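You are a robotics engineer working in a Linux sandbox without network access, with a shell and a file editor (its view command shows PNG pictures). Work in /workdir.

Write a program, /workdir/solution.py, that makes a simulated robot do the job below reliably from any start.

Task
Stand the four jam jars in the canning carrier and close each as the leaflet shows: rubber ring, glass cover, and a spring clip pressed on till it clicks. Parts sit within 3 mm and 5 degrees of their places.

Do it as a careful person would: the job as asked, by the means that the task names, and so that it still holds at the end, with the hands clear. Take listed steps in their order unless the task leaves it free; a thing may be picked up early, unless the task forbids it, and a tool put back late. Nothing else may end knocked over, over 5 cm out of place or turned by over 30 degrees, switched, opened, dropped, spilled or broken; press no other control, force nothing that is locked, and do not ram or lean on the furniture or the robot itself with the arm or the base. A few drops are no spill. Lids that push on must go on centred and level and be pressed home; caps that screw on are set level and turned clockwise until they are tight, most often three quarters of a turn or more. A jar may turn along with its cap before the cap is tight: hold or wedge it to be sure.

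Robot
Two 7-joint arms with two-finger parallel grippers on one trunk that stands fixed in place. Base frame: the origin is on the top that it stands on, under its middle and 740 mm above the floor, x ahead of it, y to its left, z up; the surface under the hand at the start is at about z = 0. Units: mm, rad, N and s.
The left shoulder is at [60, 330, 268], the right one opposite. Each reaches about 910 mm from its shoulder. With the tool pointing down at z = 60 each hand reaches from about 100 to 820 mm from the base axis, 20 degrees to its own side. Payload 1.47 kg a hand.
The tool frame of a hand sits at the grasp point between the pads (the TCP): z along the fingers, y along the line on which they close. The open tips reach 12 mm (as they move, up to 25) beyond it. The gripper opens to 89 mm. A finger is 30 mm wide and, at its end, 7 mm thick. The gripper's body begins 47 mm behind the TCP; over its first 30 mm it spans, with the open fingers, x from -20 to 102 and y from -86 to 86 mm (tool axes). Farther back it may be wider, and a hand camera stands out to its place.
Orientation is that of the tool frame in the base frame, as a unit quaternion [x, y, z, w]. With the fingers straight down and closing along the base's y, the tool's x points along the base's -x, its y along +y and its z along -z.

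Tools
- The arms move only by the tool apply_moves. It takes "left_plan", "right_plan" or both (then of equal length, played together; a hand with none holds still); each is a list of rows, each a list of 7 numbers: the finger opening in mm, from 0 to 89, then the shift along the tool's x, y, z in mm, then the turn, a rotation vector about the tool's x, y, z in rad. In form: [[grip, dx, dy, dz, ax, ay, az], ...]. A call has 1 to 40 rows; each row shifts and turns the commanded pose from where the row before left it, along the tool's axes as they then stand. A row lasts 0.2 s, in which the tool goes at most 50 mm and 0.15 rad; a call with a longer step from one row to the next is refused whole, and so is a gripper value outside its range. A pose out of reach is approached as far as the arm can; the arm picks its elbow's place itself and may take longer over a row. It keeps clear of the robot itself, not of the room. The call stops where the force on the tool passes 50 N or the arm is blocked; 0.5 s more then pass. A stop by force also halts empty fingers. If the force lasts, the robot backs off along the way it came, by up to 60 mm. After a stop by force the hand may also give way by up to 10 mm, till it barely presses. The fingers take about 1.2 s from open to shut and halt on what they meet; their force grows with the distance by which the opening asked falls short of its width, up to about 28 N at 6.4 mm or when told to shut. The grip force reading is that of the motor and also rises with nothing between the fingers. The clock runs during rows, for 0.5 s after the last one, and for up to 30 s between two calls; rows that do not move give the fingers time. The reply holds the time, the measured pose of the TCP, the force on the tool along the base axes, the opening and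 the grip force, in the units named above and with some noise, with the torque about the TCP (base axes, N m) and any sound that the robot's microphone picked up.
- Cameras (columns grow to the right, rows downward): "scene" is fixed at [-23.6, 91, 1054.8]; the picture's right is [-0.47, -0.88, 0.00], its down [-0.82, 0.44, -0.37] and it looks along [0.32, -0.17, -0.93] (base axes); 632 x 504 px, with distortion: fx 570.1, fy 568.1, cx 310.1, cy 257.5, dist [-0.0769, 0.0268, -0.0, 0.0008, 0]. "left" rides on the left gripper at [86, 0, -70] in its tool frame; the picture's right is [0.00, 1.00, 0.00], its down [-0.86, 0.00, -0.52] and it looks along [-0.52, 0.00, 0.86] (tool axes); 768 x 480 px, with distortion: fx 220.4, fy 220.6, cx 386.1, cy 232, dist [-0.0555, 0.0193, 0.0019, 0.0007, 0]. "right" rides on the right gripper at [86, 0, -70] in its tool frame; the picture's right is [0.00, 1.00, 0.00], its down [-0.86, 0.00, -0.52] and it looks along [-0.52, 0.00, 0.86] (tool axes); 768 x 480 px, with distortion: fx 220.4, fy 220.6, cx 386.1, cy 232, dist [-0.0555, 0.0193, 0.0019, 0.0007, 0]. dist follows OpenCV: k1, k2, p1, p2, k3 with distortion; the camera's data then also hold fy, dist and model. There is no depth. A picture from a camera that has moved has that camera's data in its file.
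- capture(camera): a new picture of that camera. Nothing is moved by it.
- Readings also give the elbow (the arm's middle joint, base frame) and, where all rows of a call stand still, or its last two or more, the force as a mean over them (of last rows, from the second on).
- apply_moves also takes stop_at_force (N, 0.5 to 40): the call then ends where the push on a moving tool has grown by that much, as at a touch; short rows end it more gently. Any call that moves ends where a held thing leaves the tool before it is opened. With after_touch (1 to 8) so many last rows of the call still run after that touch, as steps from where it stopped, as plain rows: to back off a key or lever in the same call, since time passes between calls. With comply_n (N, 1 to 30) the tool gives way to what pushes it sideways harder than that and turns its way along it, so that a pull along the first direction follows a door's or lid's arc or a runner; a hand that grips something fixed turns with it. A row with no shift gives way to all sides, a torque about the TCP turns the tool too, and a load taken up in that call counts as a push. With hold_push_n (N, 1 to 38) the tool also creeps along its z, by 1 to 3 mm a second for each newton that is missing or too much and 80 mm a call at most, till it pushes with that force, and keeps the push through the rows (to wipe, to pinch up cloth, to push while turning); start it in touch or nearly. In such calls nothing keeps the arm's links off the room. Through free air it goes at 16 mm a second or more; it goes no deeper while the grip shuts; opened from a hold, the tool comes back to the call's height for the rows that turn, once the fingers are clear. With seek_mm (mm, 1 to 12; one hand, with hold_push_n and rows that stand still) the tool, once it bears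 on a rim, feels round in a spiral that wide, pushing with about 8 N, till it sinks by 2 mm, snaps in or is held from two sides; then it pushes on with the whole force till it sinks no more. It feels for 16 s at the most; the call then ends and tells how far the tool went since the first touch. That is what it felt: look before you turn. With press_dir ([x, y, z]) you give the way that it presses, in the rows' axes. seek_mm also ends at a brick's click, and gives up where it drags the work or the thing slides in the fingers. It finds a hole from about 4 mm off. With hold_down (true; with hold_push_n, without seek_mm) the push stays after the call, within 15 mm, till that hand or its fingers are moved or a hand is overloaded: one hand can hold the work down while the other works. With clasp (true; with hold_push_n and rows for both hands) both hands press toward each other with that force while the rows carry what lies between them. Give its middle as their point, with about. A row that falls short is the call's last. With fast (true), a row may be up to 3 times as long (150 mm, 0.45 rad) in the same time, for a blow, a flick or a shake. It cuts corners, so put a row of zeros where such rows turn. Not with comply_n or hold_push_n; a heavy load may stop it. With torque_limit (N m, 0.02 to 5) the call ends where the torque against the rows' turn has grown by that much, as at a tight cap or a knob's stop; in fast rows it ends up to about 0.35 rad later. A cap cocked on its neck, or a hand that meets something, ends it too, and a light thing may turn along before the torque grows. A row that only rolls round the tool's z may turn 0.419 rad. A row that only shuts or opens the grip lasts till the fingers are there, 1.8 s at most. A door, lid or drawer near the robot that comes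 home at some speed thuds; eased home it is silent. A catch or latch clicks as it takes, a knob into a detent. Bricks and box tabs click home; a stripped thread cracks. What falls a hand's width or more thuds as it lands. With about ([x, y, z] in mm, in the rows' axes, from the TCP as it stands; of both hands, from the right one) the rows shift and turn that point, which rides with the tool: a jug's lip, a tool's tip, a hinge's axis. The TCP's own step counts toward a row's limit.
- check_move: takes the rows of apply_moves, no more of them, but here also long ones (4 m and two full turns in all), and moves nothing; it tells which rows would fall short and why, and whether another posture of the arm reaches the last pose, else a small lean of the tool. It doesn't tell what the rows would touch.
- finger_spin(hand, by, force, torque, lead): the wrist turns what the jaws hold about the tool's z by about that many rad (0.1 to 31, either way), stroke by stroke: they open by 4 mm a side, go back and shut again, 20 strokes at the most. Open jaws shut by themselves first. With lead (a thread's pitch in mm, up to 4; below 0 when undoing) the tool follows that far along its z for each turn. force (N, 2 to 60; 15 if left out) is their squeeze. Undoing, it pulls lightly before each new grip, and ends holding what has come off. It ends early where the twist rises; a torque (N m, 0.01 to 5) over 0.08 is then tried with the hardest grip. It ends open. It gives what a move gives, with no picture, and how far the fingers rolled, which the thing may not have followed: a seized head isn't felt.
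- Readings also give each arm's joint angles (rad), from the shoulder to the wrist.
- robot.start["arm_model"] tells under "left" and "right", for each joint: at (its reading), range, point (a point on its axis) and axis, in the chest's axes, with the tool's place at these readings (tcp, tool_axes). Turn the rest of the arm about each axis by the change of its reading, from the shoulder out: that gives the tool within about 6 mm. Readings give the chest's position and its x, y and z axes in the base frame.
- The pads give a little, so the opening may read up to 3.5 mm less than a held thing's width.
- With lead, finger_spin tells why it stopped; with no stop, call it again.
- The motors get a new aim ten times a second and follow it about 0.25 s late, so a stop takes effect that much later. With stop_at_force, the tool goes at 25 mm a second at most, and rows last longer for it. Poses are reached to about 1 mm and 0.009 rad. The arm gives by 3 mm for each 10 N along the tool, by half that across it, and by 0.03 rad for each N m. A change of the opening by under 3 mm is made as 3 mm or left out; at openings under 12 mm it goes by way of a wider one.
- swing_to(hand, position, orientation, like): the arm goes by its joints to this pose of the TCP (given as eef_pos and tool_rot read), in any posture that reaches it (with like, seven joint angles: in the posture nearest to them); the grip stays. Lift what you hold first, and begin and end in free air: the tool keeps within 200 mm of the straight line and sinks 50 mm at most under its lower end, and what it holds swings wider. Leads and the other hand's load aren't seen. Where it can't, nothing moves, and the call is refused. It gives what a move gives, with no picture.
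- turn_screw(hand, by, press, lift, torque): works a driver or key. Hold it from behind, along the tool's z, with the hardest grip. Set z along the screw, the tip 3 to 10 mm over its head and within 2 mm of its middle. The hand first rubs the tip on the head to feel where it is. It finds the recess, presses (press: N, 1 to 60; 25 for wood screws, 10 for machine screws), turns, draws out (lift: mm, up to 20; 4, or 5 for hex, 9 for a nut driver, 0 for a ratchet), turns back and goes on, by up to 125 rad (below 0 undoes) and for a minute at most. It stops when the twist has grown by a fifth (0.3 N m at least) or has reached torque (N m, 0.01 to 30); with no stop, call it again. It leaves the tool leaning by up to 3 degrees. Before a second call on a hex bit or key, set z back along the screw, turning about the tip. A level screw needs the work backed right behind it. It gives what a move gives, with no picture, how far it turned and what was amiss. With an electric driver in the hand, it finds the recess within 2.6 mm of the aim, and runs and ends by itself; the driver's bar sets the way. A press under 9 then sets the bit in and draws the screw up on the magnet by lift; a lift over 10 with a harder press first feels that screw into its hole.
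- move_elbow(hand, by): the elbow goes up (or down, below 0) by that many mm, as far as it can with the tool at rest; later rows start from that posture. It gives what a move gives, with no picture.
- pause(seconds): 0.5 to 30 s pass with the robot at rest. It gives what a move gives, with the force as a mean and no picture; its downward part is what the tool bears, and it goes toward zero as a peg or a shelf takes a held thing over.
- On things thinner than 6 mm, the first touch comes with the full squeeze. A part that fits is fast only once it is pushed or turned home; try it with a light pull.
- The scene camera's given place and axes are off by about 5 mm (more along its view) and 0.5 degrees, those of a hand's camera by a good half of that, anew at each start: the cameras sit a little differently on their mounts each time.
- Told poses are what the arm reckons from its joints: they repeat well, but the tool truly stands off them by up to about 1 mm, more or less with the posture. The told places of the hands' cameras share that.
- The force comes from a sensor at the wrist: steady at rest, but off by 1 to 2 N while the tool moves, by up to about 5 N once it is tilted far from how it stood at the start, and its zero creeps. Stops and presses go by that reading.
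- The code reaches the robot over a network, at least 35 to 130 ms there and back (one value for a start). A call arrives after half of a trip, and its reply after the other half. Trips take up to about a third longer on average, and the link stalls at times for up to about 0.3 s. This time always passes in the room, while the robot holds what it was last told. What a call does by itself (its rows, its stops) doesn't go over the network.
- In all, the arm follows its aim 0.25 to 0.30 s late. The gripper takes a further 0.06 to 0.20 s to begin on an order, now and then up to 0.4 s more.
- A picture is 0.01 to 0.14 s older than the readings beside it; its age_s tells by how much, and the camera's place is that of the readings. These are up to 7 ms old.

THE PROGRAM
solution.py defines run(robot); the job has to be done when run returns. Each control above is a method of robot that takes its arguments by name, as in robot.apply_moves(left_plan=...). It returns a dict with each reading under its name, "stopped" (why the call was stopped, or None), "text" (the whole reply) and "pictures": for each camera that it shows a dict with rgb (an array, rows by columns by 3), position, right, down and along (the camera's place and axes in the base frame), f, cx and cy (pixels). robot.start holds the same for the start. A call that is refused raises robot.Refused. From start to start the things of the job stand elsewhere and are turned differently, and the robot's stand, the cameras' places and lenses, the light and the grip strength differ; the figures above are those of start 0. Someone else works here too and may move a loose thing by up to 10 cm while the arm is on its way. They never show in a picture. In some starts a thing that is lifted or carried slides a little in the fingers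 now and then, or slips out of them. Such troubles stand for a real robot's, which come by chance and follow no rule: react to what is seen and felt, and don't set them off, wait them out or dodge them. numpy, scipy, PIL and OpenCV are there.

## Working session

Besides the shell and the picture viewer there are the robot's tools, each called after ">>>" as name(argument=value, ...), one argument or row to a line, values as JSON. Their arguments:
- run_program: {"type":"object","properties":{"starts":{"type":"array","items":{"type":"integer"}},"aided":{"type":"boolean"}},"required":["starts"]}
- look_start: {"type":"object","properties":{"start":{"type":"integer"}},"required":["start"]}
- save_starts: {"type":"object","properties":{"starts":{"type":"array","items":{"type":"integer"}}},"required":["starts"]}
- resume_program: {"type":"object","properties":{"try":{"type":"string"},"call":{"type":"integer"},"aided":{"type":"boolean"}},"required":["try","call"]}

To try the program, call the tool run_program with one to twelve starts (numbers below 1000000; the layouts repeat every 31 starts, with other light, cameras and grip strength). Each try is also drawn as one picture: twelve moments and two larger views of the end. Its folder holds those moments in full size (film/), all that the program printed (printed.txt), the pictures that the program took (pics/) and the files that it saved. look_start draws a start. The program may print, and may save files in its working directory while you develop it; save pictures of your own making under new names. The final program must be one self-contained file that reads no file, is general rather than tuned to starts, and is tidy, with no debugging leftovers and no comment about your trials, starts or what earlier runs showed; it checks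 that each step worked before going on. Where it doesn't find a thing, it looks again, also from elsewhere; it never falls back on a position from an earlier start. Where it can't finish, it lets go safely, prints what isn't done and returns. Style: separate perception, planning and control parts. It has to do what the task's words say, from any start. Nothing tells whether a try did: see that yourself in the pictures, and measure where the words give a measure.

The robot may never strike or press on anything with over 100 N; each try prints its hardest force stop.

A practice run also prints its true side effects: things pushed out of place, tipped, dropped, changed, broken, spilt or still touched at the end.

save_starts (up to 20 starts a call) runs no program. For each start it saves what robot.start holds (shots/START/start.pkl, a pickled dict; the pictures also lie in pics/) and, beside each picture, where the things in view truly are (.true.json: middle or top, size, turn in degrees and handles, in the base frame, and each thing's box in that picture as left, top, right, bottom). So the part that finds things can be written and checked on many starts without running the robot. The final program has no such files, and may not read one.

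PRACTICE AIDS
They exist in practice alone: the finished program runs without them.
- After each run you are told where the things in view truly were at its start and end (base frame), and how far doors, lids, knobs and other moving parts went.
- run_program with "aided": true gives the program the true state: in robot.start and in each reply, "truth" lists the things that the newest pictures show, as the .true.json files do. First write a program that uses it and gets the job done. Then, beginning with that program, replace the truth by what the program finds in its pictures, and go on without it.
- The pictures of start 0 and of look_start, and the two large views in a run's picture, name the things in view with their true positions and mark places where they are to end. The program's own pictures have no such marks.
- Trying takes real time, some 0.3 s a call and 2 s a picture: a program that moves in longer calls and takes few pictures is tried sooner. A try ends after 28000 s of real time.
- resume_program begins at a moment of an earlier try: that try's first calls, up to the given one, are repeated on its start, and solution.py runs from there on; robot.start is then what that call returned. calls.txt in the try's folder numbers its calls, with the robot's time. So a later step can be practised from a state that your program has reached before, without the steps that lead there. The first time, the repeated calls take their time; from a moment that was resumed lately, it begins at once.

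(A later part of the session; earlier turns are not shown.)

```bash
cd /workdir && cat src/d1_views.py src/d2_detect.py src/d3_outline.py
```

```text
# ======================================================================================
# Perception
# ======================================================================================

def told_pose(picture):
    axes = np.transpose([picture["right"], picture["down"], picture["along"]])
    return rigid(picture["position"], Rotation.from_matrix(axes))


def blur(image, sigma):
    return cv2.GaussianBlur(image, (0, 0), sigma)


def lookup(image, pixels):
    """An image's values at pixels given as an array of (column, row)."""
    flat = np.asarray(pixels, np.float32).reshape(-1, 2)
    padded = np.resize(flat, (len(flat) // 1024 + 1, 1024, 2))
    values = cv2.remap(image, padded, None, cv2.INTER_LINEAR, borderMode=cv2.BORDER_REPLICATE)
    return values.reshape(-1, *image.shape[2:])[:len(flat)].reshape(np.shape(pixels)[:-1] + image.shape[2:])


class HandCamera:
    """A hand's camera: its lens, where it is told to sit, and the correction found for that."""
    COARSE = 3

    def __init__(self, picture, tool):
        self.mount = inv(tool) @ told_pose(picture)
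        self.correction = np.eye(4)
        self.bench_colour = None
        self.focus = np.array([picture["f"], picture.get("fy", picture["f"])])
        self.middle = np.array([picture["cx"], picture["cy"]])
        self.distortion = np.array(picture.get("dist", np.zeros(5)), float)
        self.size = np.array(picture["rgb"].shape[1::-1])
        pixels = np.stack(np.meshgrid(*(np.arange(0.0, side, self.COARSE) for side in self.size)), -1)
        self.coarse_rays = self.rays(pixels.reshape(-1, 2)).reshape(*pixels.shape[:2], 3).astype(np.float32)

    def rays(self, pixels):
        flat = cv2.undistortPoints(((pixels - self.middle) / self.focus)[:, None], np.eye(3), self.distortion)[:, 0]
        rays = np.c_[flat, np.ones(len(flat))]
        return rays / np.linalg.norm(rays, axis=1, keepdims=True)

    def pixels(self, points):
        """Where points given in the camera's frame appear."""
        x, y = np.moveaxis(np.clip(points[..., :2] / np.maximum(points[..., 2:], 1), -3, 3), -1, 0)
        k1, k2, p1, p2, k3 = self.distortion
        r2 = x * x + y * y
        scale = 1 + r2 * (k1 + r2 * (k2 + r2 * k3))
        bent = np.stack([x * scale + 2 * p1 * x * y + p2 * (r2 + 2 * x * x),
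                         y * scale + 2 * p2 * x * y + p1 * (r2 + 2 * y * y)], -1)
        return bent * self.focus + self.middle


class View:
    """A picture, with the balls of the robot that stand in its way."""

    def __init__(self, picture, camera, in_the_way):
        self.camera, self.told = camera, told_pose(picture)
        self.log = np.log(picture["rgb"].astype(np.float32) + 6)
        self.brightness = self.log.mean(2)
        self.free_depth = self._depth_of(in_the_way)

    def _depth_of(self, balls):
        centres, radii = carry(inv(self.pose), balls[:, :3]).astype(np.float32), (1.1 * balls[:, 3] + 1).astype(np.float32)
        depth = np.full(self.camera.coarse_rays.shape[:2], 1e4, np.float32)
        for centre, radius in zip(centres, radii):
            if centre @ centre > 45 ** 2:
                along = self.camera.coarse_rays @ centre
                np.minimum(depth, along, out=depth, where=(along > 0) & (centre @ centre - along ** 2 < radius ** 2))
        return depth

    def past(self, balls):
        """The same view with these balls in its way as well."""
        view = copy.copy(self)
        view.free_depth = np.minimum(self.free_depth, self._depth_of(balls))
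        return view

    def covered_by(self, balls):
        """The pixels in which these balls would show."""
        return cv2.resize(self._depth_of(balls), tuple(self.camera.size), interpolation=cv2.INTER_NEAREST) < 1e4

    @property
    def pose(self):
        return self.told @ self.camera.correction

    @property
    def tool(self):
        return self.told @ inv(self.camera.mount)

    def project(self, points):
        pose = self.pose
        return self.camera.pixels((points - pose[:3, 3]) @ pose[:3, :3])

    def sees(self, points):
        pixels = self.project(points)
        inside = ((pixels > 3) & (pixels < self.camera.size - 4)).all(-1)
        return inside & (np.linalg.norm(points - self.pose[:3, 3], axis=-1)
                         < lookup(self.free_depth, pixels / self.camera.COARSE))


# ---- the carrier, whose pattern of holes also serves to calibrate the hands' cameras

HOLES = np.vstack([circle(94.5 * (0.16 * ring - 0.04 - 0.02 * (ring == 6)), 5.8, 6 * ring) for ring in range(1, 7)])


def dot_image(view):
    return blur(view.brightness, 3) - blur(view.brightness, 1.3)


def dots(view):
    """The middles of small dark spots."""
    image = dot_image(view)
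    rows, columns = np.nonzero(((image == cv2.dilate(image, np.ones((5, 5)))) & (image > 0.04))[1:-1, 1:-1])
    rows, columns = rows + 1, columns + 1
    peak = image[rows, columns]

    def offset(before, after):
        return 0.5 * (before - after) / (before + after - 2 * peak - 1e-9)

    return np.c_[columns + offset(image[rows, columns - 1], image[rows, columns + 1]),
                 rows + offset(image[rows - 1, columns], image[rows + 1, columns])]


def open_holes(view, carrier):
    """Those holes of the carrier that no pocket's wall hides."""
    holes, eye = carry(carrier, HOLES), carry(inv(carrier), view.pose[None, :3, 3])[0]
    rises = np.linspace(0, POCKET_RIM - 5, 8)[:, None, None] / (eye[2] - HOLES[:, 2:])
    sight = (HOLES + rises * (eye - HOLES))[..., None, :2]
    from_wall = np.abs(np.linalg.norm(sight - POCKETS, axis=-1) - POCKET_RADIUS)
    return HOLES[(from_wall > 5).all((0, 2)) & view.sees(holes)]


def search_carrier(view, guess, reach, turns):
    """The pose near the guess at which most holes fall on dark spots."""
    side = np.arange(-100.0 - reach, 101 + reach)
    points = np.stack(np.broadcast_arrays(side[None], side[:, None], HOLES[0, 2]), -1) + guess[:3, 3]
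    spots = np.zeros(view.brightness.shape, np.float32)
    spots[tuple(np.round(dots(view)).astype(int).T[::-1])] = 1
    evidence = np.minimum(lookup(blur(spots, 1.5), view.project(points)), 0.05)
    best, count = (-1, None), 2 * reach + 1
    for turn in heading(guess) + np.asarray(turns):
        corners = np.round(carry(spin(turn), HOLES)[:, :2]).astype(int) + 100
        votes = sum(evidence[y:y + count, x:x + count] for x, y in corners)
        y, x = np.unravel_index(votes.argmax(), votes.shape)
        if votes[y, x] > best[0]:
            best = votes[y, x], shift(x - reach, y - reach) @ shift(*guess[:3, 3]) @ spin(turn)
    return best[1]


def match_holes(view, carrier, gate):
    """Holes of the carrier, and the dark spots in the picture that they go with."""
    holes, spots = open_holes(view, carrier), dots(view)
    distances, nearest = cKDTree(spots).query(view.project(carry(carrier, holes)))
    return holes[distances < gate], spots[nearest[distances < gate]]


def calibrate(views, guess):
    """Corrects the place of the camera that took the views; gives the carrier's pose, or None."""
    found = [search_carrier(view, guess, 22, range(60)) for view in views]
    counts = [len(match_holes(view, pose, 2.2)[0]) for view, pose in zip(views, found)]
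    start = found[int(np.argmax(counts))]
    usable = [(view, pose @ spin(60 * round((heading(start) - heading(pose)) / 60)))
              for view, pose, count in zip(views, found, counts)
              if count > 18 and abs(wrap(heading(pose) - heading(start), 60)) < 4]
    if len(usable) < 2:
        return None
    views, matches = [view for view, _ in usable], [match_holes(view, pose, 2.2) for view, pose in usable]

    def apply(values):
        views[0].camera.correction = rigid(values[:3], Rotation.from_rotvec(values[3:6], degrees=True))
        return start @ shift(*values[6:8]) @ spin(values[8])

    def errors(values):
        carrier = apply(values)
        misses = [(view.project(carry(carrier, holes)) - spots).ravel() for view, (holes, spots) in zip(views, matches)]
        return np.concatenate(misses + [values[:6] * [0.1, 0.1, 0.1, 1, 1, 1]])

    def share_found(values):
        carrier = apply(values)
        return min(len(match_holes(view, carrier, 1.2)[0]) / (len(open_holes(view, carrier)) + 1) for view in views)

    values = np.zeros(9)
    for gate in (1.5, 1.0, 1.0):
        values = least_squares(errors, values, loss="soft_l1", f_scale=0.4).x
        # The holes repeat every 60 degrees, but the pockets that hide some of them do not.
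        values = max((values + np.r_[np.zeros(8), turn] for turn in (0, 60, -60)), key=share_found)
        matches = [match_holes(view, apply(values), gate) for view in views]
    return apply(values) if share_found(values) > 0.45 else None


# ---- finding things: many views are laid over each other on a plane at the thing's height

@dataclass
class Mark:
    """How a kind of thing stands out: its colour at spots on it exceeds that at spots around it."""
    height: float
    colour: tuple  # weights of red, green and blue
    sides: list  # for each side of the thing, the spots on it and those around it
    turns: tuple
    least: float
    sure: float = np.inf  # how well the thing's outline must fit from afar to leave no doubt


def round_mark(height, colour, on, around, least, sure=np.inf):
    def quarter(radii, number):
        return np.vstack([circle(radius, 0, 48)[12 * number:12 * number + 12, :2] for radius in radii])
    return Mark(height, colour, [(quarter(on, side), quarter(around, side)) for side in range(4)], (0,), least, sure)


def lying_clip_mark():
    sides = []
    for corners in ([(-3, 29), (-26, 29)], [(-26, 29), (-26, 11), (-35, 8), (-36, 0)]):
        points, directions = along(corners)
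        aside = 11 * directions[:, ::-1] * [1, -1]
        sides += [(points * [1, side], np.vstack([points - aside, points + aside]) * [1, side]) for side in (1, -1)]
    return Mark(7, (-1, 0, 0.3), sides, tuple(range(0, 360, 10)), 0.05, 0.07)


def standing_clip_mark(height):
    sides = []
    for low, high in ((-27, -14), (14, 27)):
        points, _ = along([(0, low), (0, high)])
        sides.append((np.vstack([points + (x, 0) for x in (-3, 0, 3)]), np.vstack([points + (x, 0) for x in (-17, 17)])))
    return Mark(height, (-1, 0, 1), sides, tuple(range(0, 180, 10)), 0.15)


# Kind, the height at which it stands, and its mark.
CARRIER_MARK = round_mark(5, (-1, 0, 1), (70, 80, 90), (108, 115), 0.15)
RING_MARK = round_mark(2, (1, -1, 0), (23, 25), (12, 36), 0.15, 0.16)
MARKS = [
    (JAR, 0, round_mark(70, (0.15, -1, 0.7), (5, 10, 14), (30, 35), 0.15, 0.2)),
    (RING, RACK_TOP, RING_MARK),
    (RING, 0, RING_MARK),
    (COVER, 0, round_mark(9, (-1, 1, 0), (12, 18, 22), (33, 37), 0.13, 0.12)),
    (LYING_CLIP, 0, lying_clip_mark()),
    (CLIP, 0, standing_clip_mark(28)),
    (UPTURNED_CLIP, 0, standing_clip_mark(10)),
]


class Chart:
    """A grid over a part of the bench."""
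    STEP = 2.5

    def __init__(self, views, low, high):
        self.views, self.low = views, np.array(low, float)
        self.grid = np.stack(np.meshgrid(*(np.arange(a, b, self.STEP) for a, b in zip(low, high)), indexing="ij"), -1)

    def layer(self, height):
        """The colours on a plane, as they differ from the bench's; nearer views count for more."""
        points = np.dstack([self.grid, np.full(self.grid.shape[:2], height)]).astype(np.float32)
        total, weights = np.zeros(points.shape, np.float32), np.zeros(points.shape[:2], np.float32)
        for view in self.views:
            seen = view.sees(points)
            weight = (400 / np.linalg.norm(points[seen] - view.pose[:3, 3], axis=1)) ** 4
            total[seen] += weight[:, None] * (lookup(view.log, view.project(points[seen])) - view.camera.bench_colour)
            weights[seen] += weight
        nearest_seen = ndimage.distance_transform_edt(weights == 0, return_distances=False, return_indices=True)
        return (total / np.maximum(weights, 1e-9)[..., None])[tuple(nearest_seen)]

    def kernel(self, on, around, turn):
        half = int(np.linalg.norm(around, axis=1).max() / self.STEP) + 2
        kernel = np.zeros((2 * half + 1, 2 * half + 1), np.float32)
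        for spots, sign in ((on, 1), (around, -1)):
            cells = np.round(spots @ spin(turn)[:2, :2].T / self.STEP).astype(int) + half
            np.add.at(kernel, tuple(cells.T), sign / len(spots))
        return kernel

    def find(self, mark, count, base=0):
        """The poses at which all sides of the mark stand out best, each with its contrast."""
        image = blur(self.layer(base + mark.height) @ np.float32(mark.colour), 0.6)
        scores = np.array([np.min([cv2.filter2D(image, -1, self.kernel(on, around, turn)) for on, around in mark.sides], 0)
                           for turn in mark.turns])
        best, found = np.pad(scores.max(0)[12:-12, 12:-12], 12), []
        while len(found) < count and best.max() > mark.least:
            cell = np.unravel_index(best.argmax(), best.shape)
            found.append((shift(*self.grid[cell], base) @ spin(mark.turns[scores[(slice(None), *cell)].argmax()]), best[cell]))
            best[np.linalg.norm(self.grid - self.grid[cell], axis=2) < 45] = 0
        return found


def learn_bench_colour(views):
    """Notes the colour that the bench has in each camera that took the views."""
    points = np.array([(x, y, 0) for x in range(150, 500, 10) for y in range(-350, 351, 10)], float)
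    for camera in {view.camera for view in views}:
        camera.bench_colour = np.median(np.vstack([lookup(view.log, view.project(points[view.sees(points)]))
                                                   for view in views if view.camera is camera]), 0)


# ---- measuring a part from near by: its outline is moved until it lies on the picture's edges

ORANGE, LIGHT_ORANGE, GREEN, GREY = (1, -1, 0), (1.3, -0.9, 0), (-1, 1, 0), (-0.6, 0, 1)
BRIGHT, DARK, ANY_COLOUR = (0.3, 0.4, 0.3), (-0.3, -0.4, -0.3), (0, 0, 0)


def edge(points, normals, colour, drop=0.0, line=False):
    """Rows of an outline: point, outward normal, colour of the inside, drop and inset.

    Where a wall faces the camera, its edge is seen at its foot, which lies lower by drop.
    A line has the colour on itself instead of on one side.
    """
    normals = np.broadcast_to(normals, np.shape(points))
    return np.c_[points, normals, np.tile([*colour, drop, not line], (len(points), 1))]


def round_edge(radius, z, colour, drop=0.0, sense=1):
    return edge(circle(radius, z), sense * circle(1, 0), colour, drop)


def straight_edges(corners, colour, spacing=1.5, up=(0, 0, 1), **more):
    """Edges along the corners, with the part on their left as seen from above."""
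    points, directions = along(corners, spacing)
    return edge(points, np.cross(directions, up), colour, **more)


def ring_outline(inner_colour, inner_drop):
    outer = round_edge(27.3, 3, ORANGE, drop=3)
    tab = straight_edges([(-27.5, 4.75, 3), (-35.5, 4.75, 3), (-35.5, -4.75, 3), (-27.5, -4.75, 3)], ORANGE, drop=3)
    return np.vstack([outer[outer[:, 0] > -26.6], round_edge(21.2, 3, inner_colour, inner_drop, sense=-1), tab, tab])


def lying_clip_outline():
    corners = carry(CLIP_LAID @ shift(7), CLIP_PROFILE)
    return np.vstack([straight_edges(way, GREY, line=True) for way in (corners, corners[::-1])])


def clip_outline(pose):
    shoulder = [(7, 13, 27.3), (7, 29.5, 27.3), (-7, 29.5, 27.3), (-7, 13, 27.3)]
    foot = [(7, 30.5, 0), (-7, 30.5, 0)]
    leg, _ = along([(7, 29.2, 6), (7, 29.2, 26)])
    half = np.vstack([straight_edges(shoulder, ANY_COLOUR), straight_edges(foot, ANY_COLOUR),
                      straight_edges([(7, -8, 36.6), (7, 8, 36.6)], ANY_COLOUR),
                      edge(leg, (0, 1, 0), ANY_COLOUR), edge(leg * [-1, 1, 1], (0, 1, 0), ANY_COLOUR)])
    return np.vstack([edge(carry(side, half[:, :3]), half[:, 3:6] @ side[:3, :3].T, ANY_COLOUR)
                      for side in (pose, pose @ spin(180))])


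def carrier_outline():
    holes = [edge(hole + circle(2.2, 0, 4), circle(1, 0, 4), DARK) for hole in HOLES]
    rims = [edge(circle(POCKET_RADIUS, POCKET_RIM) + (x, y, 0), sense * circle(1, 0), BRIGHT, line=True)
            for x, y in POCKETS for sense in (1, -1)]
    return np.vstack(holes + rims + [round_edge(97.5, 5.8, GREY, drop=5.8)])


JAR_TOP = np.vstack([round_edge(18, 74.7, ANY_COLOUR, drop=4.7, sense=-1), round_edge(20.6, 74.3, ANY_COLOUR, drop=5.5),
                     round_edge(27, 68.2, ANY_COLOUR, drop=2)])
OUTLINES = {
    CARRIER: carrier_outline(),
    JAR: np.vstack([JAR_TOP, round_edge(27, 68.2, ANY_COLOUR, drop=65.5)]),
    RING: ring_outline(ORANGE, 3),
    COVER: np.vstack([round_edge(27.5, 11.1, GREEN), round_edge(27.5, 11.1, GREEN, drop=11)]),
    LYING_CLIP: lying_clip_outline(),
    CLIP: clip_outline(np.eye(4)),
    UPTURNED_CLIP: clip_outline(shift(z=0.6) @ CLIP_UPTURNED),
}
OUTLINES[UPTURNED_COVER] = OUTLINES[COVER]
# In the carrier, a pocket hides the foot of a jar, the jar's dark neck stands in the ring, and the ring shows through the cover.
SEATED_OUTLINES = {**OUTLINES, JAR: JAR_TOP, RING: ring_outline(LIGHT_ORANGE, -2.5),
                   COVER: round_edge(26.5, 12.8, (-0.6, 1.2, -0.3))}


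def nudges(steps):
    """Small poses from rows of three shifts and three turns."""
    poses = np.tile(np.eye(4), (len(steps), 1, 1))
    poses[:, :3, :3] = Rotation.from_rotvec(steps[:, 3:], degrees=True).as_matrix()
    poses[:, :3, 3] = steps[:, :3]
    return poses


def lattice(counts):
    return np.stack(np.meshgrid(*(np.arange(-count, count + 1) for count in counts)), -1).reshape(-1, len(counts))


class Gauge:
    """Tells how well an outline near a pose lies on the edges of a view, seen at a given width."""

    def __init__(self, view, outline, pose, width):
        eye = carry(inv(pose), view.pose[None, :3, 3])[0]
        points, normals = outline[:, :3].copy(), outline[:, 3:6]
        points[:, 2] -= outline[:, 9] * (((eye - points) * normals).sum(1) > 0)
        inner, outer = points - width * outline[:, 10:] * normals, points + width * (2 - outline[:, 10:]) * normals
        seen = view.sees(carry(pose, inner)) & view.sees(carry(pose, outer))
        self.view, self.share_seen, self.is_line = view, seen.mean(), outline[seen, 10] == 0
        self.inner, self.outer, self.colours = inner[seen], outer[seen], outline[seen, 6:9].astype(np.float32)
        self.image = blur(view.log, max(0.6, 0.5 * width * view.camera.focus[0] / np.linalg.norm(eye)))

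    def contrasts(self, poses, colour_blind=False):
        inner, outer = (lookup(self.image, self.view.project(carry(poses, spots))) for spots in (self.inner, self.outer))
        step = inner - outer
        coloured = self.colours.any(1) & (self.is_line | (not colour_blind))
        contrast = np.where(coloured, (step * self.colours).sum(-1), 0.6 * np.linalg.norm(step, axis=-1))
        return contrast / (np.abs(contrast) + 0.3)


def fit(views, outline, guess, leeway):
    """The pose near the guess that suits the views best, and how well it does, from 0 to 1.

    The leeway is given for the three shifts and the three turns, in the axes of the guess.
    """
    leeway = np.array(leeway, float)
    scale = np.repeat([1, np.degrees(1 / np.hypot(*outline[:, :2].T).mean())], 3)

    def judge_near(step, width, colour_blind=False):
        gauges = [Gauge(view, outline, guess @ nudges(step[None])[0], width) for view in views]
        gauges = [gauge for gauge in gauges if gauge.share_seen > 0.15]

        def judge(steps):
            contrasts = [gauge.contrasts(guess @ nudges(steps), colour_blind) for gauge in gauges]
            strain = ((steps / np.maximum(leeway, 1e-6)) ** 2).sum(1)
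            return (np.hstack(contrasts).mean(1) if gauges else 0) - 0.02 * strain
        return judge

    def climb(step, judge, strides):
        for stride in strides:
            for _ in range(8):
                steps = np.clip(step + lattice((leeway > 0).astype(int)) * stride * scale, -leeway, leeway)
                scores = judge(steps)
                if scores.max() <= scores[len(steps) // 2]:
                    break
                step = steps[scores.argmax()]
        return step, scores.max()

    def summit(step):
        step, _ = climb(step, judge_near(step, 1.6), [0.8])
        return climb(step, judge_near(step, 0.9), [0.5, 0.25])

    starts = [np.zeros(6)]
    if leeway[:3].max() > 3:
        steps = np.clip(lattice(np.ceil(leeway / scale / 2.5).astype(int)) * 2.5 * scale, -leeway, leeway)
        scores = judge_near(starts[0], 2.5)(steps)
        for _ in range(2):
            starts.append(steps[scores.argmax()])
            scores[np.abs((steps - starts[-1]) / scale).max(1) < 3] = -1
    step, score = max(map(summit, starts), key=lambda found: found[1])
    # Colours tell which edge is meant; where exactly it lies is told better by its whole contrast.
    step, _ = climb(step, judge_near(step, 0.6, colour_blind=True), [0.1])
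    return guess @ nudges(step[None])[0], float(score)
```

```bash
cd /workdir && cat src/d4_room.py src/d5_things.py src/d6_strays.py src/f_control.py
```

```text
# ---- the room: what the arms have to keep away from besides the parts

class Fence:
    """Until the room has been seen, the arms keep to about the width that they take up at rest."""

    def __init__(self, resting_balls):
        y, radius = resting_balls[:, 1], resting_balls[:, 3]
        self.left, self.right = max(492, (y + radius).max() + 40), min(-492, (y - radius).min() - 40)

    def gaps(self, balls):
        return np.minimum(self.left - balls[..., 1], balls[..., 1] - self.right) - balls[..., 3]


class Backdrop:
    """The leaflet that leans at the back of the bench, and the wall behind it."""
    LEAN, HALF_WIDTH, TOP, WALL = np.radians(28.5), 210, 265, 262

    def __init__(self, foot):
        self.foot = foot  # the middle of the leaflet's lower edge, with x toward the wall

    def gaps(self, balls):
        x, y, z = np.moveaxis(carry(inv(self.foot), balls[..., :3]), -1, 0)
        before = z * np.sin(self.LEAN) - x * np.cos(self.LEAN)
        leaflet = np.max([before, np.abs(y) - self.HALF_WIDTH, z - self.TOP], 0)
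        return np.minimum(leaflet, self.WALL - x) - balls[..., 3]


def keypoints(view):
    """The camera's place, and the ray and the description of each striking spot in the view."""
    image = np.clip(128 + 150 * (view.brightness - blur(view.brightness, 12)), 0, 255).astype(np.uint8)
    open_view = cv2.resize((view.free_depth > 5000).astype(np.uint8), image.shape[::-1])
    spots, looks = cv2.SIFT_create(1200, contrastThreshold=0.03).detectAndCompute(image, open_view)
    rays = view.camera.rays(np.array([spot.pt for spot in spots])) @ view.pose[:3, :3].T
    return view.pose[:3, 3], rays, looks / np.linalg.norm(looks, axis=1, keepdims=True)


def stereo_points(views):
    """Points in space at which two views show the same spot."""
    points = []
    for (eye, rays, looks), (eye_2, rays_2, looks_2) in itertools.combinations(map(keypoints, views), 2):
        unlike = 1 - looks @ looks_2.T
        partner, least = unlike.argmin(1), np.sort(unlike, 1)[:, :2]
        sure = (least[:, 0] < 0.8 * least[:, 1]) & (unlike.argmin(0)[partner] == np.arange(len(partner)))
        rays, rays_2, base = rays[sure], rays_2[partner[sure]], eye_2 - eye
        across = np.cross(rays, rays_2)
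        sine = np.linalg.norm(across, axis=1) + 1e-6
        depth = (np.cross(base, rays_2) * across).sum(1) / sine ** 2
        meet = (sine > 0.14) & (depth > 100) & (depth < 1000) & (np.abs(across @ base) < 10 * sine)
        points.append((eye + depth[:, None] * rays)[meet])
    return np.vstack(points)


def find_backdrop(views):
    """Finds the leaflet as the leaning plane that holds the most points; None if there is none."""
    points = stereo_points(views)
    points = points[(points[:, 2] > 25) & (points[:, 2] < Backdrop.TOP)]
    best = np.zeros((0, 3)), 0
    for turn in range(-180, 180):
        local = carry(spin(-turn), points)
        local[:, 0] -= local[:, 2] * np.tan(Backdrop.LEAN)
        crowd = ndimage.gaussian_filter1d(np.histogram(local[:, 0], np.arange(0, 1200))[0].astype(float), 6)
        on_plane = local[np.abs(local[:, 0] - crowd.argmax()) < 8]
        if len(on_plane) > len(best[0]):
            best = on_plane, turn
    on_plane, turn = best
    if len(on_plane) < 40:
        return None
    foot = spin(turn) @ shift(np.median(on_plane[:, 0]), np.percentile(on_plane[:, 1], [3, 97]).mean())
    upward, half = np.array([np.sin(Backdrop.LEAN), 0, np.cos(Backdrop.LEAN)]), np.array([0, Backdrop.HALF_WIDTH, 0])
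    border = straight_edges([half + 200 * upward, half, -half, 200 * upward - half], ANY_COLOUR, 10,
                            np.cross(upward, (0, 1, 0)))
    return Backdrop(fit(views, border, foot, (24, 60, 0, 0, 0, 4))[0])


# ---- putting the two together: things, found and measured

BENCH = (-110, -920), (920, 920)  # the corners of what the arms can reach
LEAST_FIT = {CARRIER: 0.08, JAR: 0.27, RING: 0.3, COVER: 0.16, UPTURNED_COVER: 0.16,
             CLIP: 0.25, LYING_CLIP: 0.11, UPTURNED_CLIP: 0.25}
CLEAR_FIT = {"jar": 0.3, "ring": 0.35, "cover": 0.18, "clip": 0.31}  # when seen from several sides
# What tells a part in its place from what lies under it: spots on it, a colour, a percentile and its least value.
SIGNS = {
    JAR: (np.vstack([circle(6, 70, 8), circle(13, 70, 16)]), (1, -2, 1), 75, 0.33),
    RING: (circle(24.3, 2, 24), ORANGE, 50, 0.3),
    COVER: (np.vstack([circle(6, 12, 8), circle(13, 12, 16)]), GREEN, 75, 0.18),
    CLIP: (np.array([(x, y, 27.3 if abs(y) > 9 else 37) for x in (-3, 0, 3) for y in (-18, -15, -3, 0, 3, 15, 18)]),
           (1, -2, 1), 25, 0.03),
}


def outline_at(kind, pose):
    return (SEATED_OUTLINES if pose[2, 3] > kind.seat - 1 > 0 else OUTLINES)[kind]


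def measure(views, kind, guess, reach=12, turn=20):
    """The pose of a part that stands near the guess, or None."""
    pose, score = fit(views, outline_at(kind, guess), guess, (reach, reach, 0, 0, 0, turn * (kind.turns != ANY_TURN)))
    return pose if score > LEAST_FIT[kind] else None


def fit_astray(views, kind, guess):
    """The pose and fit of a part that may also lie on something or lean; only a clearly better fit is a sign of that."""
    outline, turn = outline_at(kind, guess), 20 * (kind.turns != ANY_TURN)
    best, best_score = fit(views, outline, guess, (15, 15, 0, 0, 0, turn))
    raised, _ = fit(views, outline, shift(z=3) @ best, (10, 10, 14, 0, 0, turn / 2))
    for tip in (0, 18):
        pose, score = fit(views, outline, raised, (3, 3, 3, tip, tip, turn / 4))
        if score > 1.15 * best_score and pose[2, 3] > -1.5:
            best, best_score = pose, score
    return best, best_score


def identify(views, part):
    """The kind and the pose of what lies about where a part was seen, whichever way up it is; or None."""
    guesses = [(part.kind, part.pose)]
    if part.stack is None:
        chart = Chart(views, part.middle - 70, part.middle + 70)
        guesses += [(kind, turn_to_tab(views, pose) if kind is RING else pose) for kind, base, mark in MARKS
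                    if kind.name == part.kind.name for pose, _ in chart.find(mark, 1, base)]
    kind, pose, score = max(((kind, *fit_astray(views, kind, guess)) for kind, guess in guesses), key=lambda fit: fit[2])
    return (kind, pose) if score > CLEAR_FIT[kind.name] else None


def nearest_views(views, pose, count=3):
    seeing = [view for view in views if view.sees(pose[None, :3, 3] + (0, 0, 10))[0]]
    return sorted(seeing, key=lambda view: np.linalg.norm(view.pose[:3, 3] - pose[:3, 3]))[:count]


def turn_to_tab(views, pose):
    """The pose of a ring, spun so that its tab points to -x."""
    turns = np.arange(0, 360, 3)
    tab = np.array([(x, y, 2) for x in (-30, -32, -34) for y in (-3, 0, 3)], float)
    spots = carry(np.array([pose @ spin(turn) for turn in turns]), tab)
    redness = sum((lookup(view.log, view.project(spots)) @ np.float32(RING_MARK.colour)).mean(1) for view in views)
    return pose @ spin(turns[np.argmax(redness)])


def measure_tab(views, ring):
    """The pose of a ring under its cover, where little but its tab is left to go by."""
    return fit(views, SEATED_OUTLINES[RING], ring, (2, 2, 0, 0, 0, 12))[0]


def find_parts(chart, name, is_plausible, remoteness):
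    """Yields what looks like loose parts of one name, the likeliest first, and whether each is beyond doubt."""
    found = [(contrast / mark.least, Thing(kind, pose), mark) for kind, base, mark in MARKS if kind.name == name
             for pose, contrast in chart.find(mark, 20, base)]
    doubtful = []
    for contrast, part, mark in sorted(found, key=lambda item: -item[0]):
        views = nearest_views(chart.views, part.pose)
        if views and is_plausible(part):
            guess = turn_to_tab(views, part.pose) if part.kind is RING else part.pose
            turn = 20 * (part.kind.turns != ANY_TURN)
            part.pose, score = fit(views, OUTLINES[part.kind], guess, (12, 12, 0, 0, 0, turn))
            if score > mark.sure:
                yield part, True
            else:
                doubtful.append((contrast * min(1.5, score / LEAST_FIT[part.kind]) / (400 + remoteness(part)), part))
    yield from ((part, False) for _, part in sorted(doubtful, key=lambda item: -item[0]) if is_plausible(part))


def find_in_place(views, place):
    """The pose of a part that is at a place in the carrier or near it, or None."""
    guess = turn_to_tab(views, place.pose) if place.kind is RING else place.pose
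    pose = measure(views, place.kind, guess)
    if pose is None:
        return None
    spots, colour, percentile, least = SIGNS[place.kind]
    spots = carry(pose, spots)
    colours = [lookup(view.log, view.project(spots))[view.sees(spots)] - view.camera.bench_colour for view in views]
    return pose if np.percentile(np.vstack(colours + [np.zeros(3)]) @ colour, percentile) > least else None


def is_upturned(view, cover):
    """Whether a cover on the bench shows its recess, whose far wall looks browner than its rim and its floor."""
    x, y, _ = carry(inv(cover), view.pose[None, :3, 3])[0]
    facing = cover @ spin(np.degrees(np.arctan2(y, x)))

    def blueness(radius, z):
        return lookup(view.log, view.project(carry(facing, circle(radius, z)[28:45]))) @ np.float32([-1, 0, 1])

    wall = np.min([blueness(21.3, z) for z in (9, 10, 11)], 0)
    return np.median(np.minimum(blueness(22.5, 12), blueness(12, 8)) - wall) > 0.055


def spot_carrier(views):
    """Where the carrier roughly stands, or None."""
    found = Chart(views, *BENCH).find(CARRIER_MARK, 1)
    return found[0][0] if found else None


def locate_carrier(views, guess):
    """The pose of the carrier within a finger's width of the guess, however it is turned, or None."""
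    options = [fit(views, OUTLINES[CARRIER], holes @ spin(turn), (2, 2, 0, 0, 0, 2))
               for holes in (search_carrier(view, guess, 22, range(-30, 30)) for view in views) for turn in (0, 60, -60)]
    pose, score = max(options, key=lambda option: option[1], default=(None, 0))
    return pose if score > LEAST_FIT[CARRIER] else None


def measure_in_hand(view, kind, guess):
    """The pose of a held part, or None. Only a clearly better fit is taken as a sign that it slid or tipped."""
    closing = np.abs(view.tool[:3, 1] @ guess[:3, :3]) > 0.7
    best, best_score = fit([view], OUTLINES[kind], guess, (2, 2, 2, 0, 0, 0))
    for slide, tip in ((10, 0), (7, 15)):
        pose, score = fit([view], OUTLINES[kind], guess, np.r_[np.where(closing, 2, slide), tip * closing])
        if score > 1.2 * best_score:
            best, best_score = pose, score
    return best if best_score > LEAST_FIT[kind] else None


# ---- finding a part that has fallen among other things and may lie any way round

WIRES = {
    RING: np.vstack([circle(27.3, 1.5, 30), circle(21.2, 1.5, 24)]),
    COVER: np.vstack([circle(27.5, 0.5, 30), circle(27.5, 11.5, 30)]),
    CLIP: np.vstack([along(CLIP_PROFILE, 4)[0] + (x, 0, 0) for x in (-7, 7)]),
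}
HUES = {RING: (1.25, -0.62, -0.62), COVER: (-6, 12, -6)}  # scaled so that the part exceeds the bench by 1 or more


def edge_image(view, kind, known):
    """How much each pixel speaks for an edge of the part on its ray, or against it; known parts count for nothing."""
    likeness = np.clip(2 * blur((view.log - view.camera.bench_colour) @ np.float32(HUES[kind]), 0.7) - 0.5, 0, 1)
    likeness *= view.brightness > view.camera.bench_colour.mean() - 1.2
    likeness = blur(cv2.morphologyEx(likeness, cv2.MORPH_CLOSE, np.ones((3, 3))), 1.2)
    image = np.interp(likeness, (0, 0.5, 1), (-0.6, 1, 0.3)).astype(np.float32)
    return np.where(view.covered_by(known), np.minimum(image, 0), image)


class EdgeCloud:
    """For the open space round a spot, how much the views agree that there is an edge."""
    STEP = 2.0

    def __init__(self, views, images, spot, gaps):
        self.low = np.r_[spot - 140, -10]
        self.grid = self.low + self.STEP * np.stack(np.indices((141, 141, 76), np.float32), -1)
        total, count = np.zeros((2, *self.grid.shape[:3]), np.float32)
        for view, image in zip(views, images):
            seen = view.sees(self.grid)
            total += seen * lookup(image, view.project(self.grid))
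            count += seen
        room = np.array([gaps(balls_at(layer.reshape(-1, 3), 0)[:, None]) for layer in self.grid])
        room = np.minimum(room.reshape(count.shape), self.grid[..., 2] + 1)
        self.evidence = np.minimum(total / (count + 1), np.interp(room, (-6, -1, 1), (-1, 0, 1))).astype(np.float32)

    def search(self, wire):
        """The pose in which the wire lies best on the edges, and how well it does."""
        dice = np.random.default_rng(0)

        def judge(poses, evidence):
            cells = np.moveaxis((carry(poses, wire) - self.low) / self.STEP, -1, 0)
            return ndimage.map_coordinates(evidence, cells, order=1, cval=-0.3).mean(-1)

        coarse = ndimage.gaussian_filter(ndimage.maximum_filter(self.evidence, 3), 0.8)
        anchors = self.grid.reshape(-1, 3)[dice.choice(np.argsort(self.evidence, None)[-6000:], 150000)]
        poses = np.tile(np.eye(4), (len(anchors), 1, 1))
        poses[:, :3, :3] = Rotation.from_quat(dice.normal(size=(len(anchors), 4))).as_matrix()
        poses[:, :3, 3] = anchors - (poses[:, :3, :3] @ dice.choice(wire, len(anchors))[..., None])[..., 0]
        for keep, stride, evidence in ((1500, 3, coarse), (300, 1.5, coarse), (100, 1, self.evidence), (10, 0.4, self.evidence)):
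            poses = poses[np.argsort(judge(poses, evidence))[-keep:]]
            for _ in range(8):
                steps = stride * dice.normal(size=(keep * 12, 6)) * [1, 1, 1, 2, 2, 2] * (np.arange(keep * 12) % 12 > 0)[:, None]
                tries = poses[:, None] @ nudges(steps).reshape(keep, 12, 4, 4)
                scores = judge(tries, evidence)
                poses = tries[np.arange(keep), scores.argmax(1)]
        return poses[scores.max(1).argmax()], scores.max()


def find_stray(views, kind, world):
    """The pose of a part that lies in or by the carrier and is not among the known ones, or None."""
    if kind not in HUES or not views:
        return None
    known = np.vstack([NO_BALLS] + [placed_balls(part.pose, part.kind.bulk) for part in world.things()
                                    if part.kind.name == kind.name])
    cloud = EdgeCloud(views, [edge_image(view, kind, known) for view in views], world.carrier.middle, world.gaps)
    pose, score = cloud.search(WIRES[kind])
    return pose if score > 0.08 else None

# ======================================================================================
# Control
# ======================================================================================

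# Along the tool's x and y. Looking down at a slant, the camera tends to see a place a little too far along x.
NUDGES = np.add([(0, 0), (-1.2, 0), (1.4, 0), (-0.5, 1.2), (-0.5, -1.2), (0.7, 1.2), (0.7, -1.2), (-2.6, 0), (2.8, 0)],
                (-0.5, 0))
SIDEWAYS_GIVE = 0.15  # of the arm, in mm for each N


class Trouble(Exception):
    """A step did not go as planned; it may be tried again after a fresh look."""


class Replan(Trouble):
    """A move cannot be made as planned, but nothing on the bench has gone astray."""


class Arm:
    """The motions and readings of one arm."""

    def __init__(self, robot, hand, planner):
        self.robot, self.hand, self.planner, self.chain = robot, hand, planner, planner.chains[hand]
        self.reading = robot.start
        self.aim, self.opening = self.pose, min(self.width, 88.0)  # what arm and fingers were last told
        self.station = self.pose  # where the last swing was to go
        self.kind = self.hold = self.span = None  # what the hand holds, how, and how wide that is
        self.clicked = False  # whether a click has been heard since the part was taken
        self.camera = HandCamera(robot.start["pictures"][hand], self.pose)

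    def _read(self, name):
        return np.array(self.reading[f"{self.hand}_{name}"], float)

    @property
    def pose(self):
        return rigid(self._read("eef_pos"), Rotation.from_quat(self._read("tool_rot")))

    @property
    def posture(self):
        return self._read("joint angles")

    @property
    def width(self):
        return float(self._read("grip_width"))

    @property
    def force(self):
        return self._read("contact_force")

    def _take(self, reading):
        """Takes in the reply to a move, and tells whether the move was stopped."""
        self.reading, stop = reading, reading["stopped"] or ""
        self.clicked |= any(sound in str(reading.get("heard")) for sound in ("snap", "click"))
        if stop:
            self.aim = self.pose
        if self.kind and ("left the tool" in stop or self.width < self.span - 6.5):
            name, self.kind, self.hold = self.kind.name, None, None
            raise Trouble(f"a {name} slipped out of the fingers")
        return bool(stop)

    def _play(self, rows, **options):
        return any(self._take(self.robot.apply_moves(**{f"{self.hand}_plan": rows[first:first + 40]}, **options))
                   for first in range(0, len(rows), 40))

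    def glide(self, goal, step=25.0, touch=None):
        """Goes straight to the goal, or until the push grows by touch; tells whether it was stopped."""
        way = inv(self.aim) @ goal
        turn = Rotation.from_matrix(way[:3, :3]).as_rotvec()
        count = int(max(np.linalg.norm(way[:3, 3]) / step, np.linalg.norm(turn) / 0.1)) + 1
        rows = [[self.opening, *Rotation.from_rotvec(-turn * row / count).apply(way[:3, 3] / count).tolist(),
                 *(turn / count).tolist()] for row in range(count)]
        self.aim = goal
        return self._play(rows, **({"stop_at_force": touch} if touch else {}))

    def feel_down(self, goal):
        """Goes down to the goal; tells whether it met something, as it has if it stops twice at the same height."""
        last = np.inf
        while self.glide(goal, 5, touch=4):
            if self.pose[2, 3] > last - 1:
                return True
            last = self.pose[2, 3]
        return False

    def descend(self, goal):
        """Goes down to a goal that should be in free air."""
        if self.feel_down(goal) and self.pose[2, 3] > goal[2, 3] + 2.5:
            raise Trouble("the hand met something on its way down")
        if np.linalg.norm(self.pose[:3, 3] - goal[:3, 3]) > 4.5:
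            self.aim = self.pose
            self.planner.shun(self.hand, self.station)
            raise Replan("the arm fell short of its goal")

    def set_down(self, goal, beyond):
        """Lowers a part bit by bit until it stands, or to a little beyond the goal; gives how far over the goal it is."""
        rest, load, height = self.force[2], 0, self.aim[2, 3] - goal[2, 3]
        while load < 2.5 and self.pose[2, 3] > goal[2, 3] - beyond and height > -beyond - 4:
            height -= 1.5 if load < 0.8 else 0.7
            if self.glide(shift(z=height) @ goal):
                raise Trouble("the hand met something on its way down")
            load = self.force[2] - rest
        return self.pose[2, 3] - goal[2, 3]

    def put_down_here(self):
        """As a last resort, lowers what is held on to whatever lies under it."""
        with contextlib.suppress(Trouble):
            if self.kind:
                self.feel_down(shift(z=-self.aim[2, 3]) @ self.aim)

    def feel_home(self, goal):
        """Puts the held part on its place, and tries a little to each side until it is home; tells whether it is."""
        kind = self.kind
        for x, y in NUDGES:
            nudged = shift(*goal[:3, 0] * [x, x, 0] + goal[:3, 1] * [y, y, 0]) @ goal
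            self.glide(shift(z=kind.rim + 3) @ nudged)
            if self.set_down(nudged, beyond=0 if kind is RING else 3) < kind.home and (kind is not CLIP or self.press()):
                return True
            self.glide(shift(z=kind.rim + 3) @ nudged)
        return False

    def press(self):
        """Pushes straight down, bit by bit, as hard as it may; then eases off, and tells whether a click was heard."""
        start, spot, rest = self.aim, self.pose[:2, 3], self.force - (0, 0, 2.5)
        depth, push, aside = 0, np.zeros(3), np.zeros(2)
        while not self.clicked and depth < 36 and push[2] < 46:
            step = 2 if push[2] < 40 else 0.7
            aside *= (depth + 2 + step) / (depth + 2)
            depth += step
            if self.glide(shift(*aside, -depth) @ start):
                break
            # Under load the arm bends away sideways, the more the harder it pushes; the aim makes up for that.
            push = self.force - rest
            aside += 0.8 * (spot - self.pose[:2, 3] + SIDEWAYS_GIVE * push[:2])
        self.glide(shift(z=self.pose[2, 3] - start[2, 3]) @ start, step=3)
        self.settle()
        return self.clicked

    def rise(self, height):
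        self.glide(shift(z=height) @ self.aim, step=15)

    def settle(self):
        self._play([[self.opening, 0, 0, 0, 0, 0, 0]] * 2)

    def fingers(self, opening):
        self.opening = float(opening)
        self.settle()

    def grasp(self, kind, grip, hold):
        """Shuts the fingers; tells whether they hold something as wide as the part."""
        self.fingers(max(0, grip.width - 12))
        if abs(self.width - grip.width) < 3.5:
            self.kind, self.hold, self.span, self.clicked = kind, hold, self.width, False
        return self.kind is not None

    def release(self, opening, rise):
        self.kind = self.hold = None
        self.fingers(opening)
        self.rise(rise)

    def _swing(self, pose, posture, splits=2):
        """One swing; one that the arm turns down is tried in halves."""
        try:
            reading = self.robot.swing_to(hand=self.hand, position=pose[:3, 3].tolist(), like=posture.tolist(),
                                          orientation=Rotation.from_matrix(pose[:3, :3]).as_quat().tolist())
        except self.robot.Refused as refusal:
            if not splits:
                raise Replan(f"the arm refused a swing ({refusal})") from refusal
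            halfway = (self.posture + posture) / 2
            self._swing(self.chain.forward(halfway[None])[0][0], halfway, splits - 1)
            self._swing(pose, posture, splits - 1)
        else:
            self.aim = pose
            if self._take(reading):
                raise Trouble("the arm was stopped in a swing")

    def travel(self, pose, posture):
        """Swings to a pose along a free way."""
        self.station = pose
        route = self.planner.route(self.hand, self.posture, posture, self.width, self.kind, self.hold)
        try:
            if route is None:
                raise Replan("there is no free way for the arm")
            stations = np.vstack([np.linspace(a, b, int(np.abs(b - a)[:4].max() / 1.1) + 2)[1:]
                                  for a, b in zip(route, route[1:])])
            for tool, station in zip([*self.chain.forward(stations)[0][:-1], pose], stations):
                self._swing(tool, station)
        except Trouble:
            self.planner.shun(self.hand, pose)
            raise
        self.settle()

    def look_from(self, poses):
        """The view from one of the poses, or None if the hand can get to none of them."""
        viewpoint = self.planner.viewpoint(self.hand, poses, self.width)
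        if viewpoint is None:
            return None
        try:
            self.travel(*viewpoint)
        except Trouble:
            return None
        return self.look()

    def look_around(self, spot, height, turns):
        """Views of a spot from near by."""
        views = (self.look_from(self.planner.vantages(self.hand, spot, height, turn)) for turn in turns)
        return [view for view in views if view]

    def look(self):
        picture = self.robot.capture(camera=self.hand)["pictures"][self.hand]
        return View(picture, self.camera, self.planner.robot_balls(self.hand, self.posture, self.pose, self.width))
```

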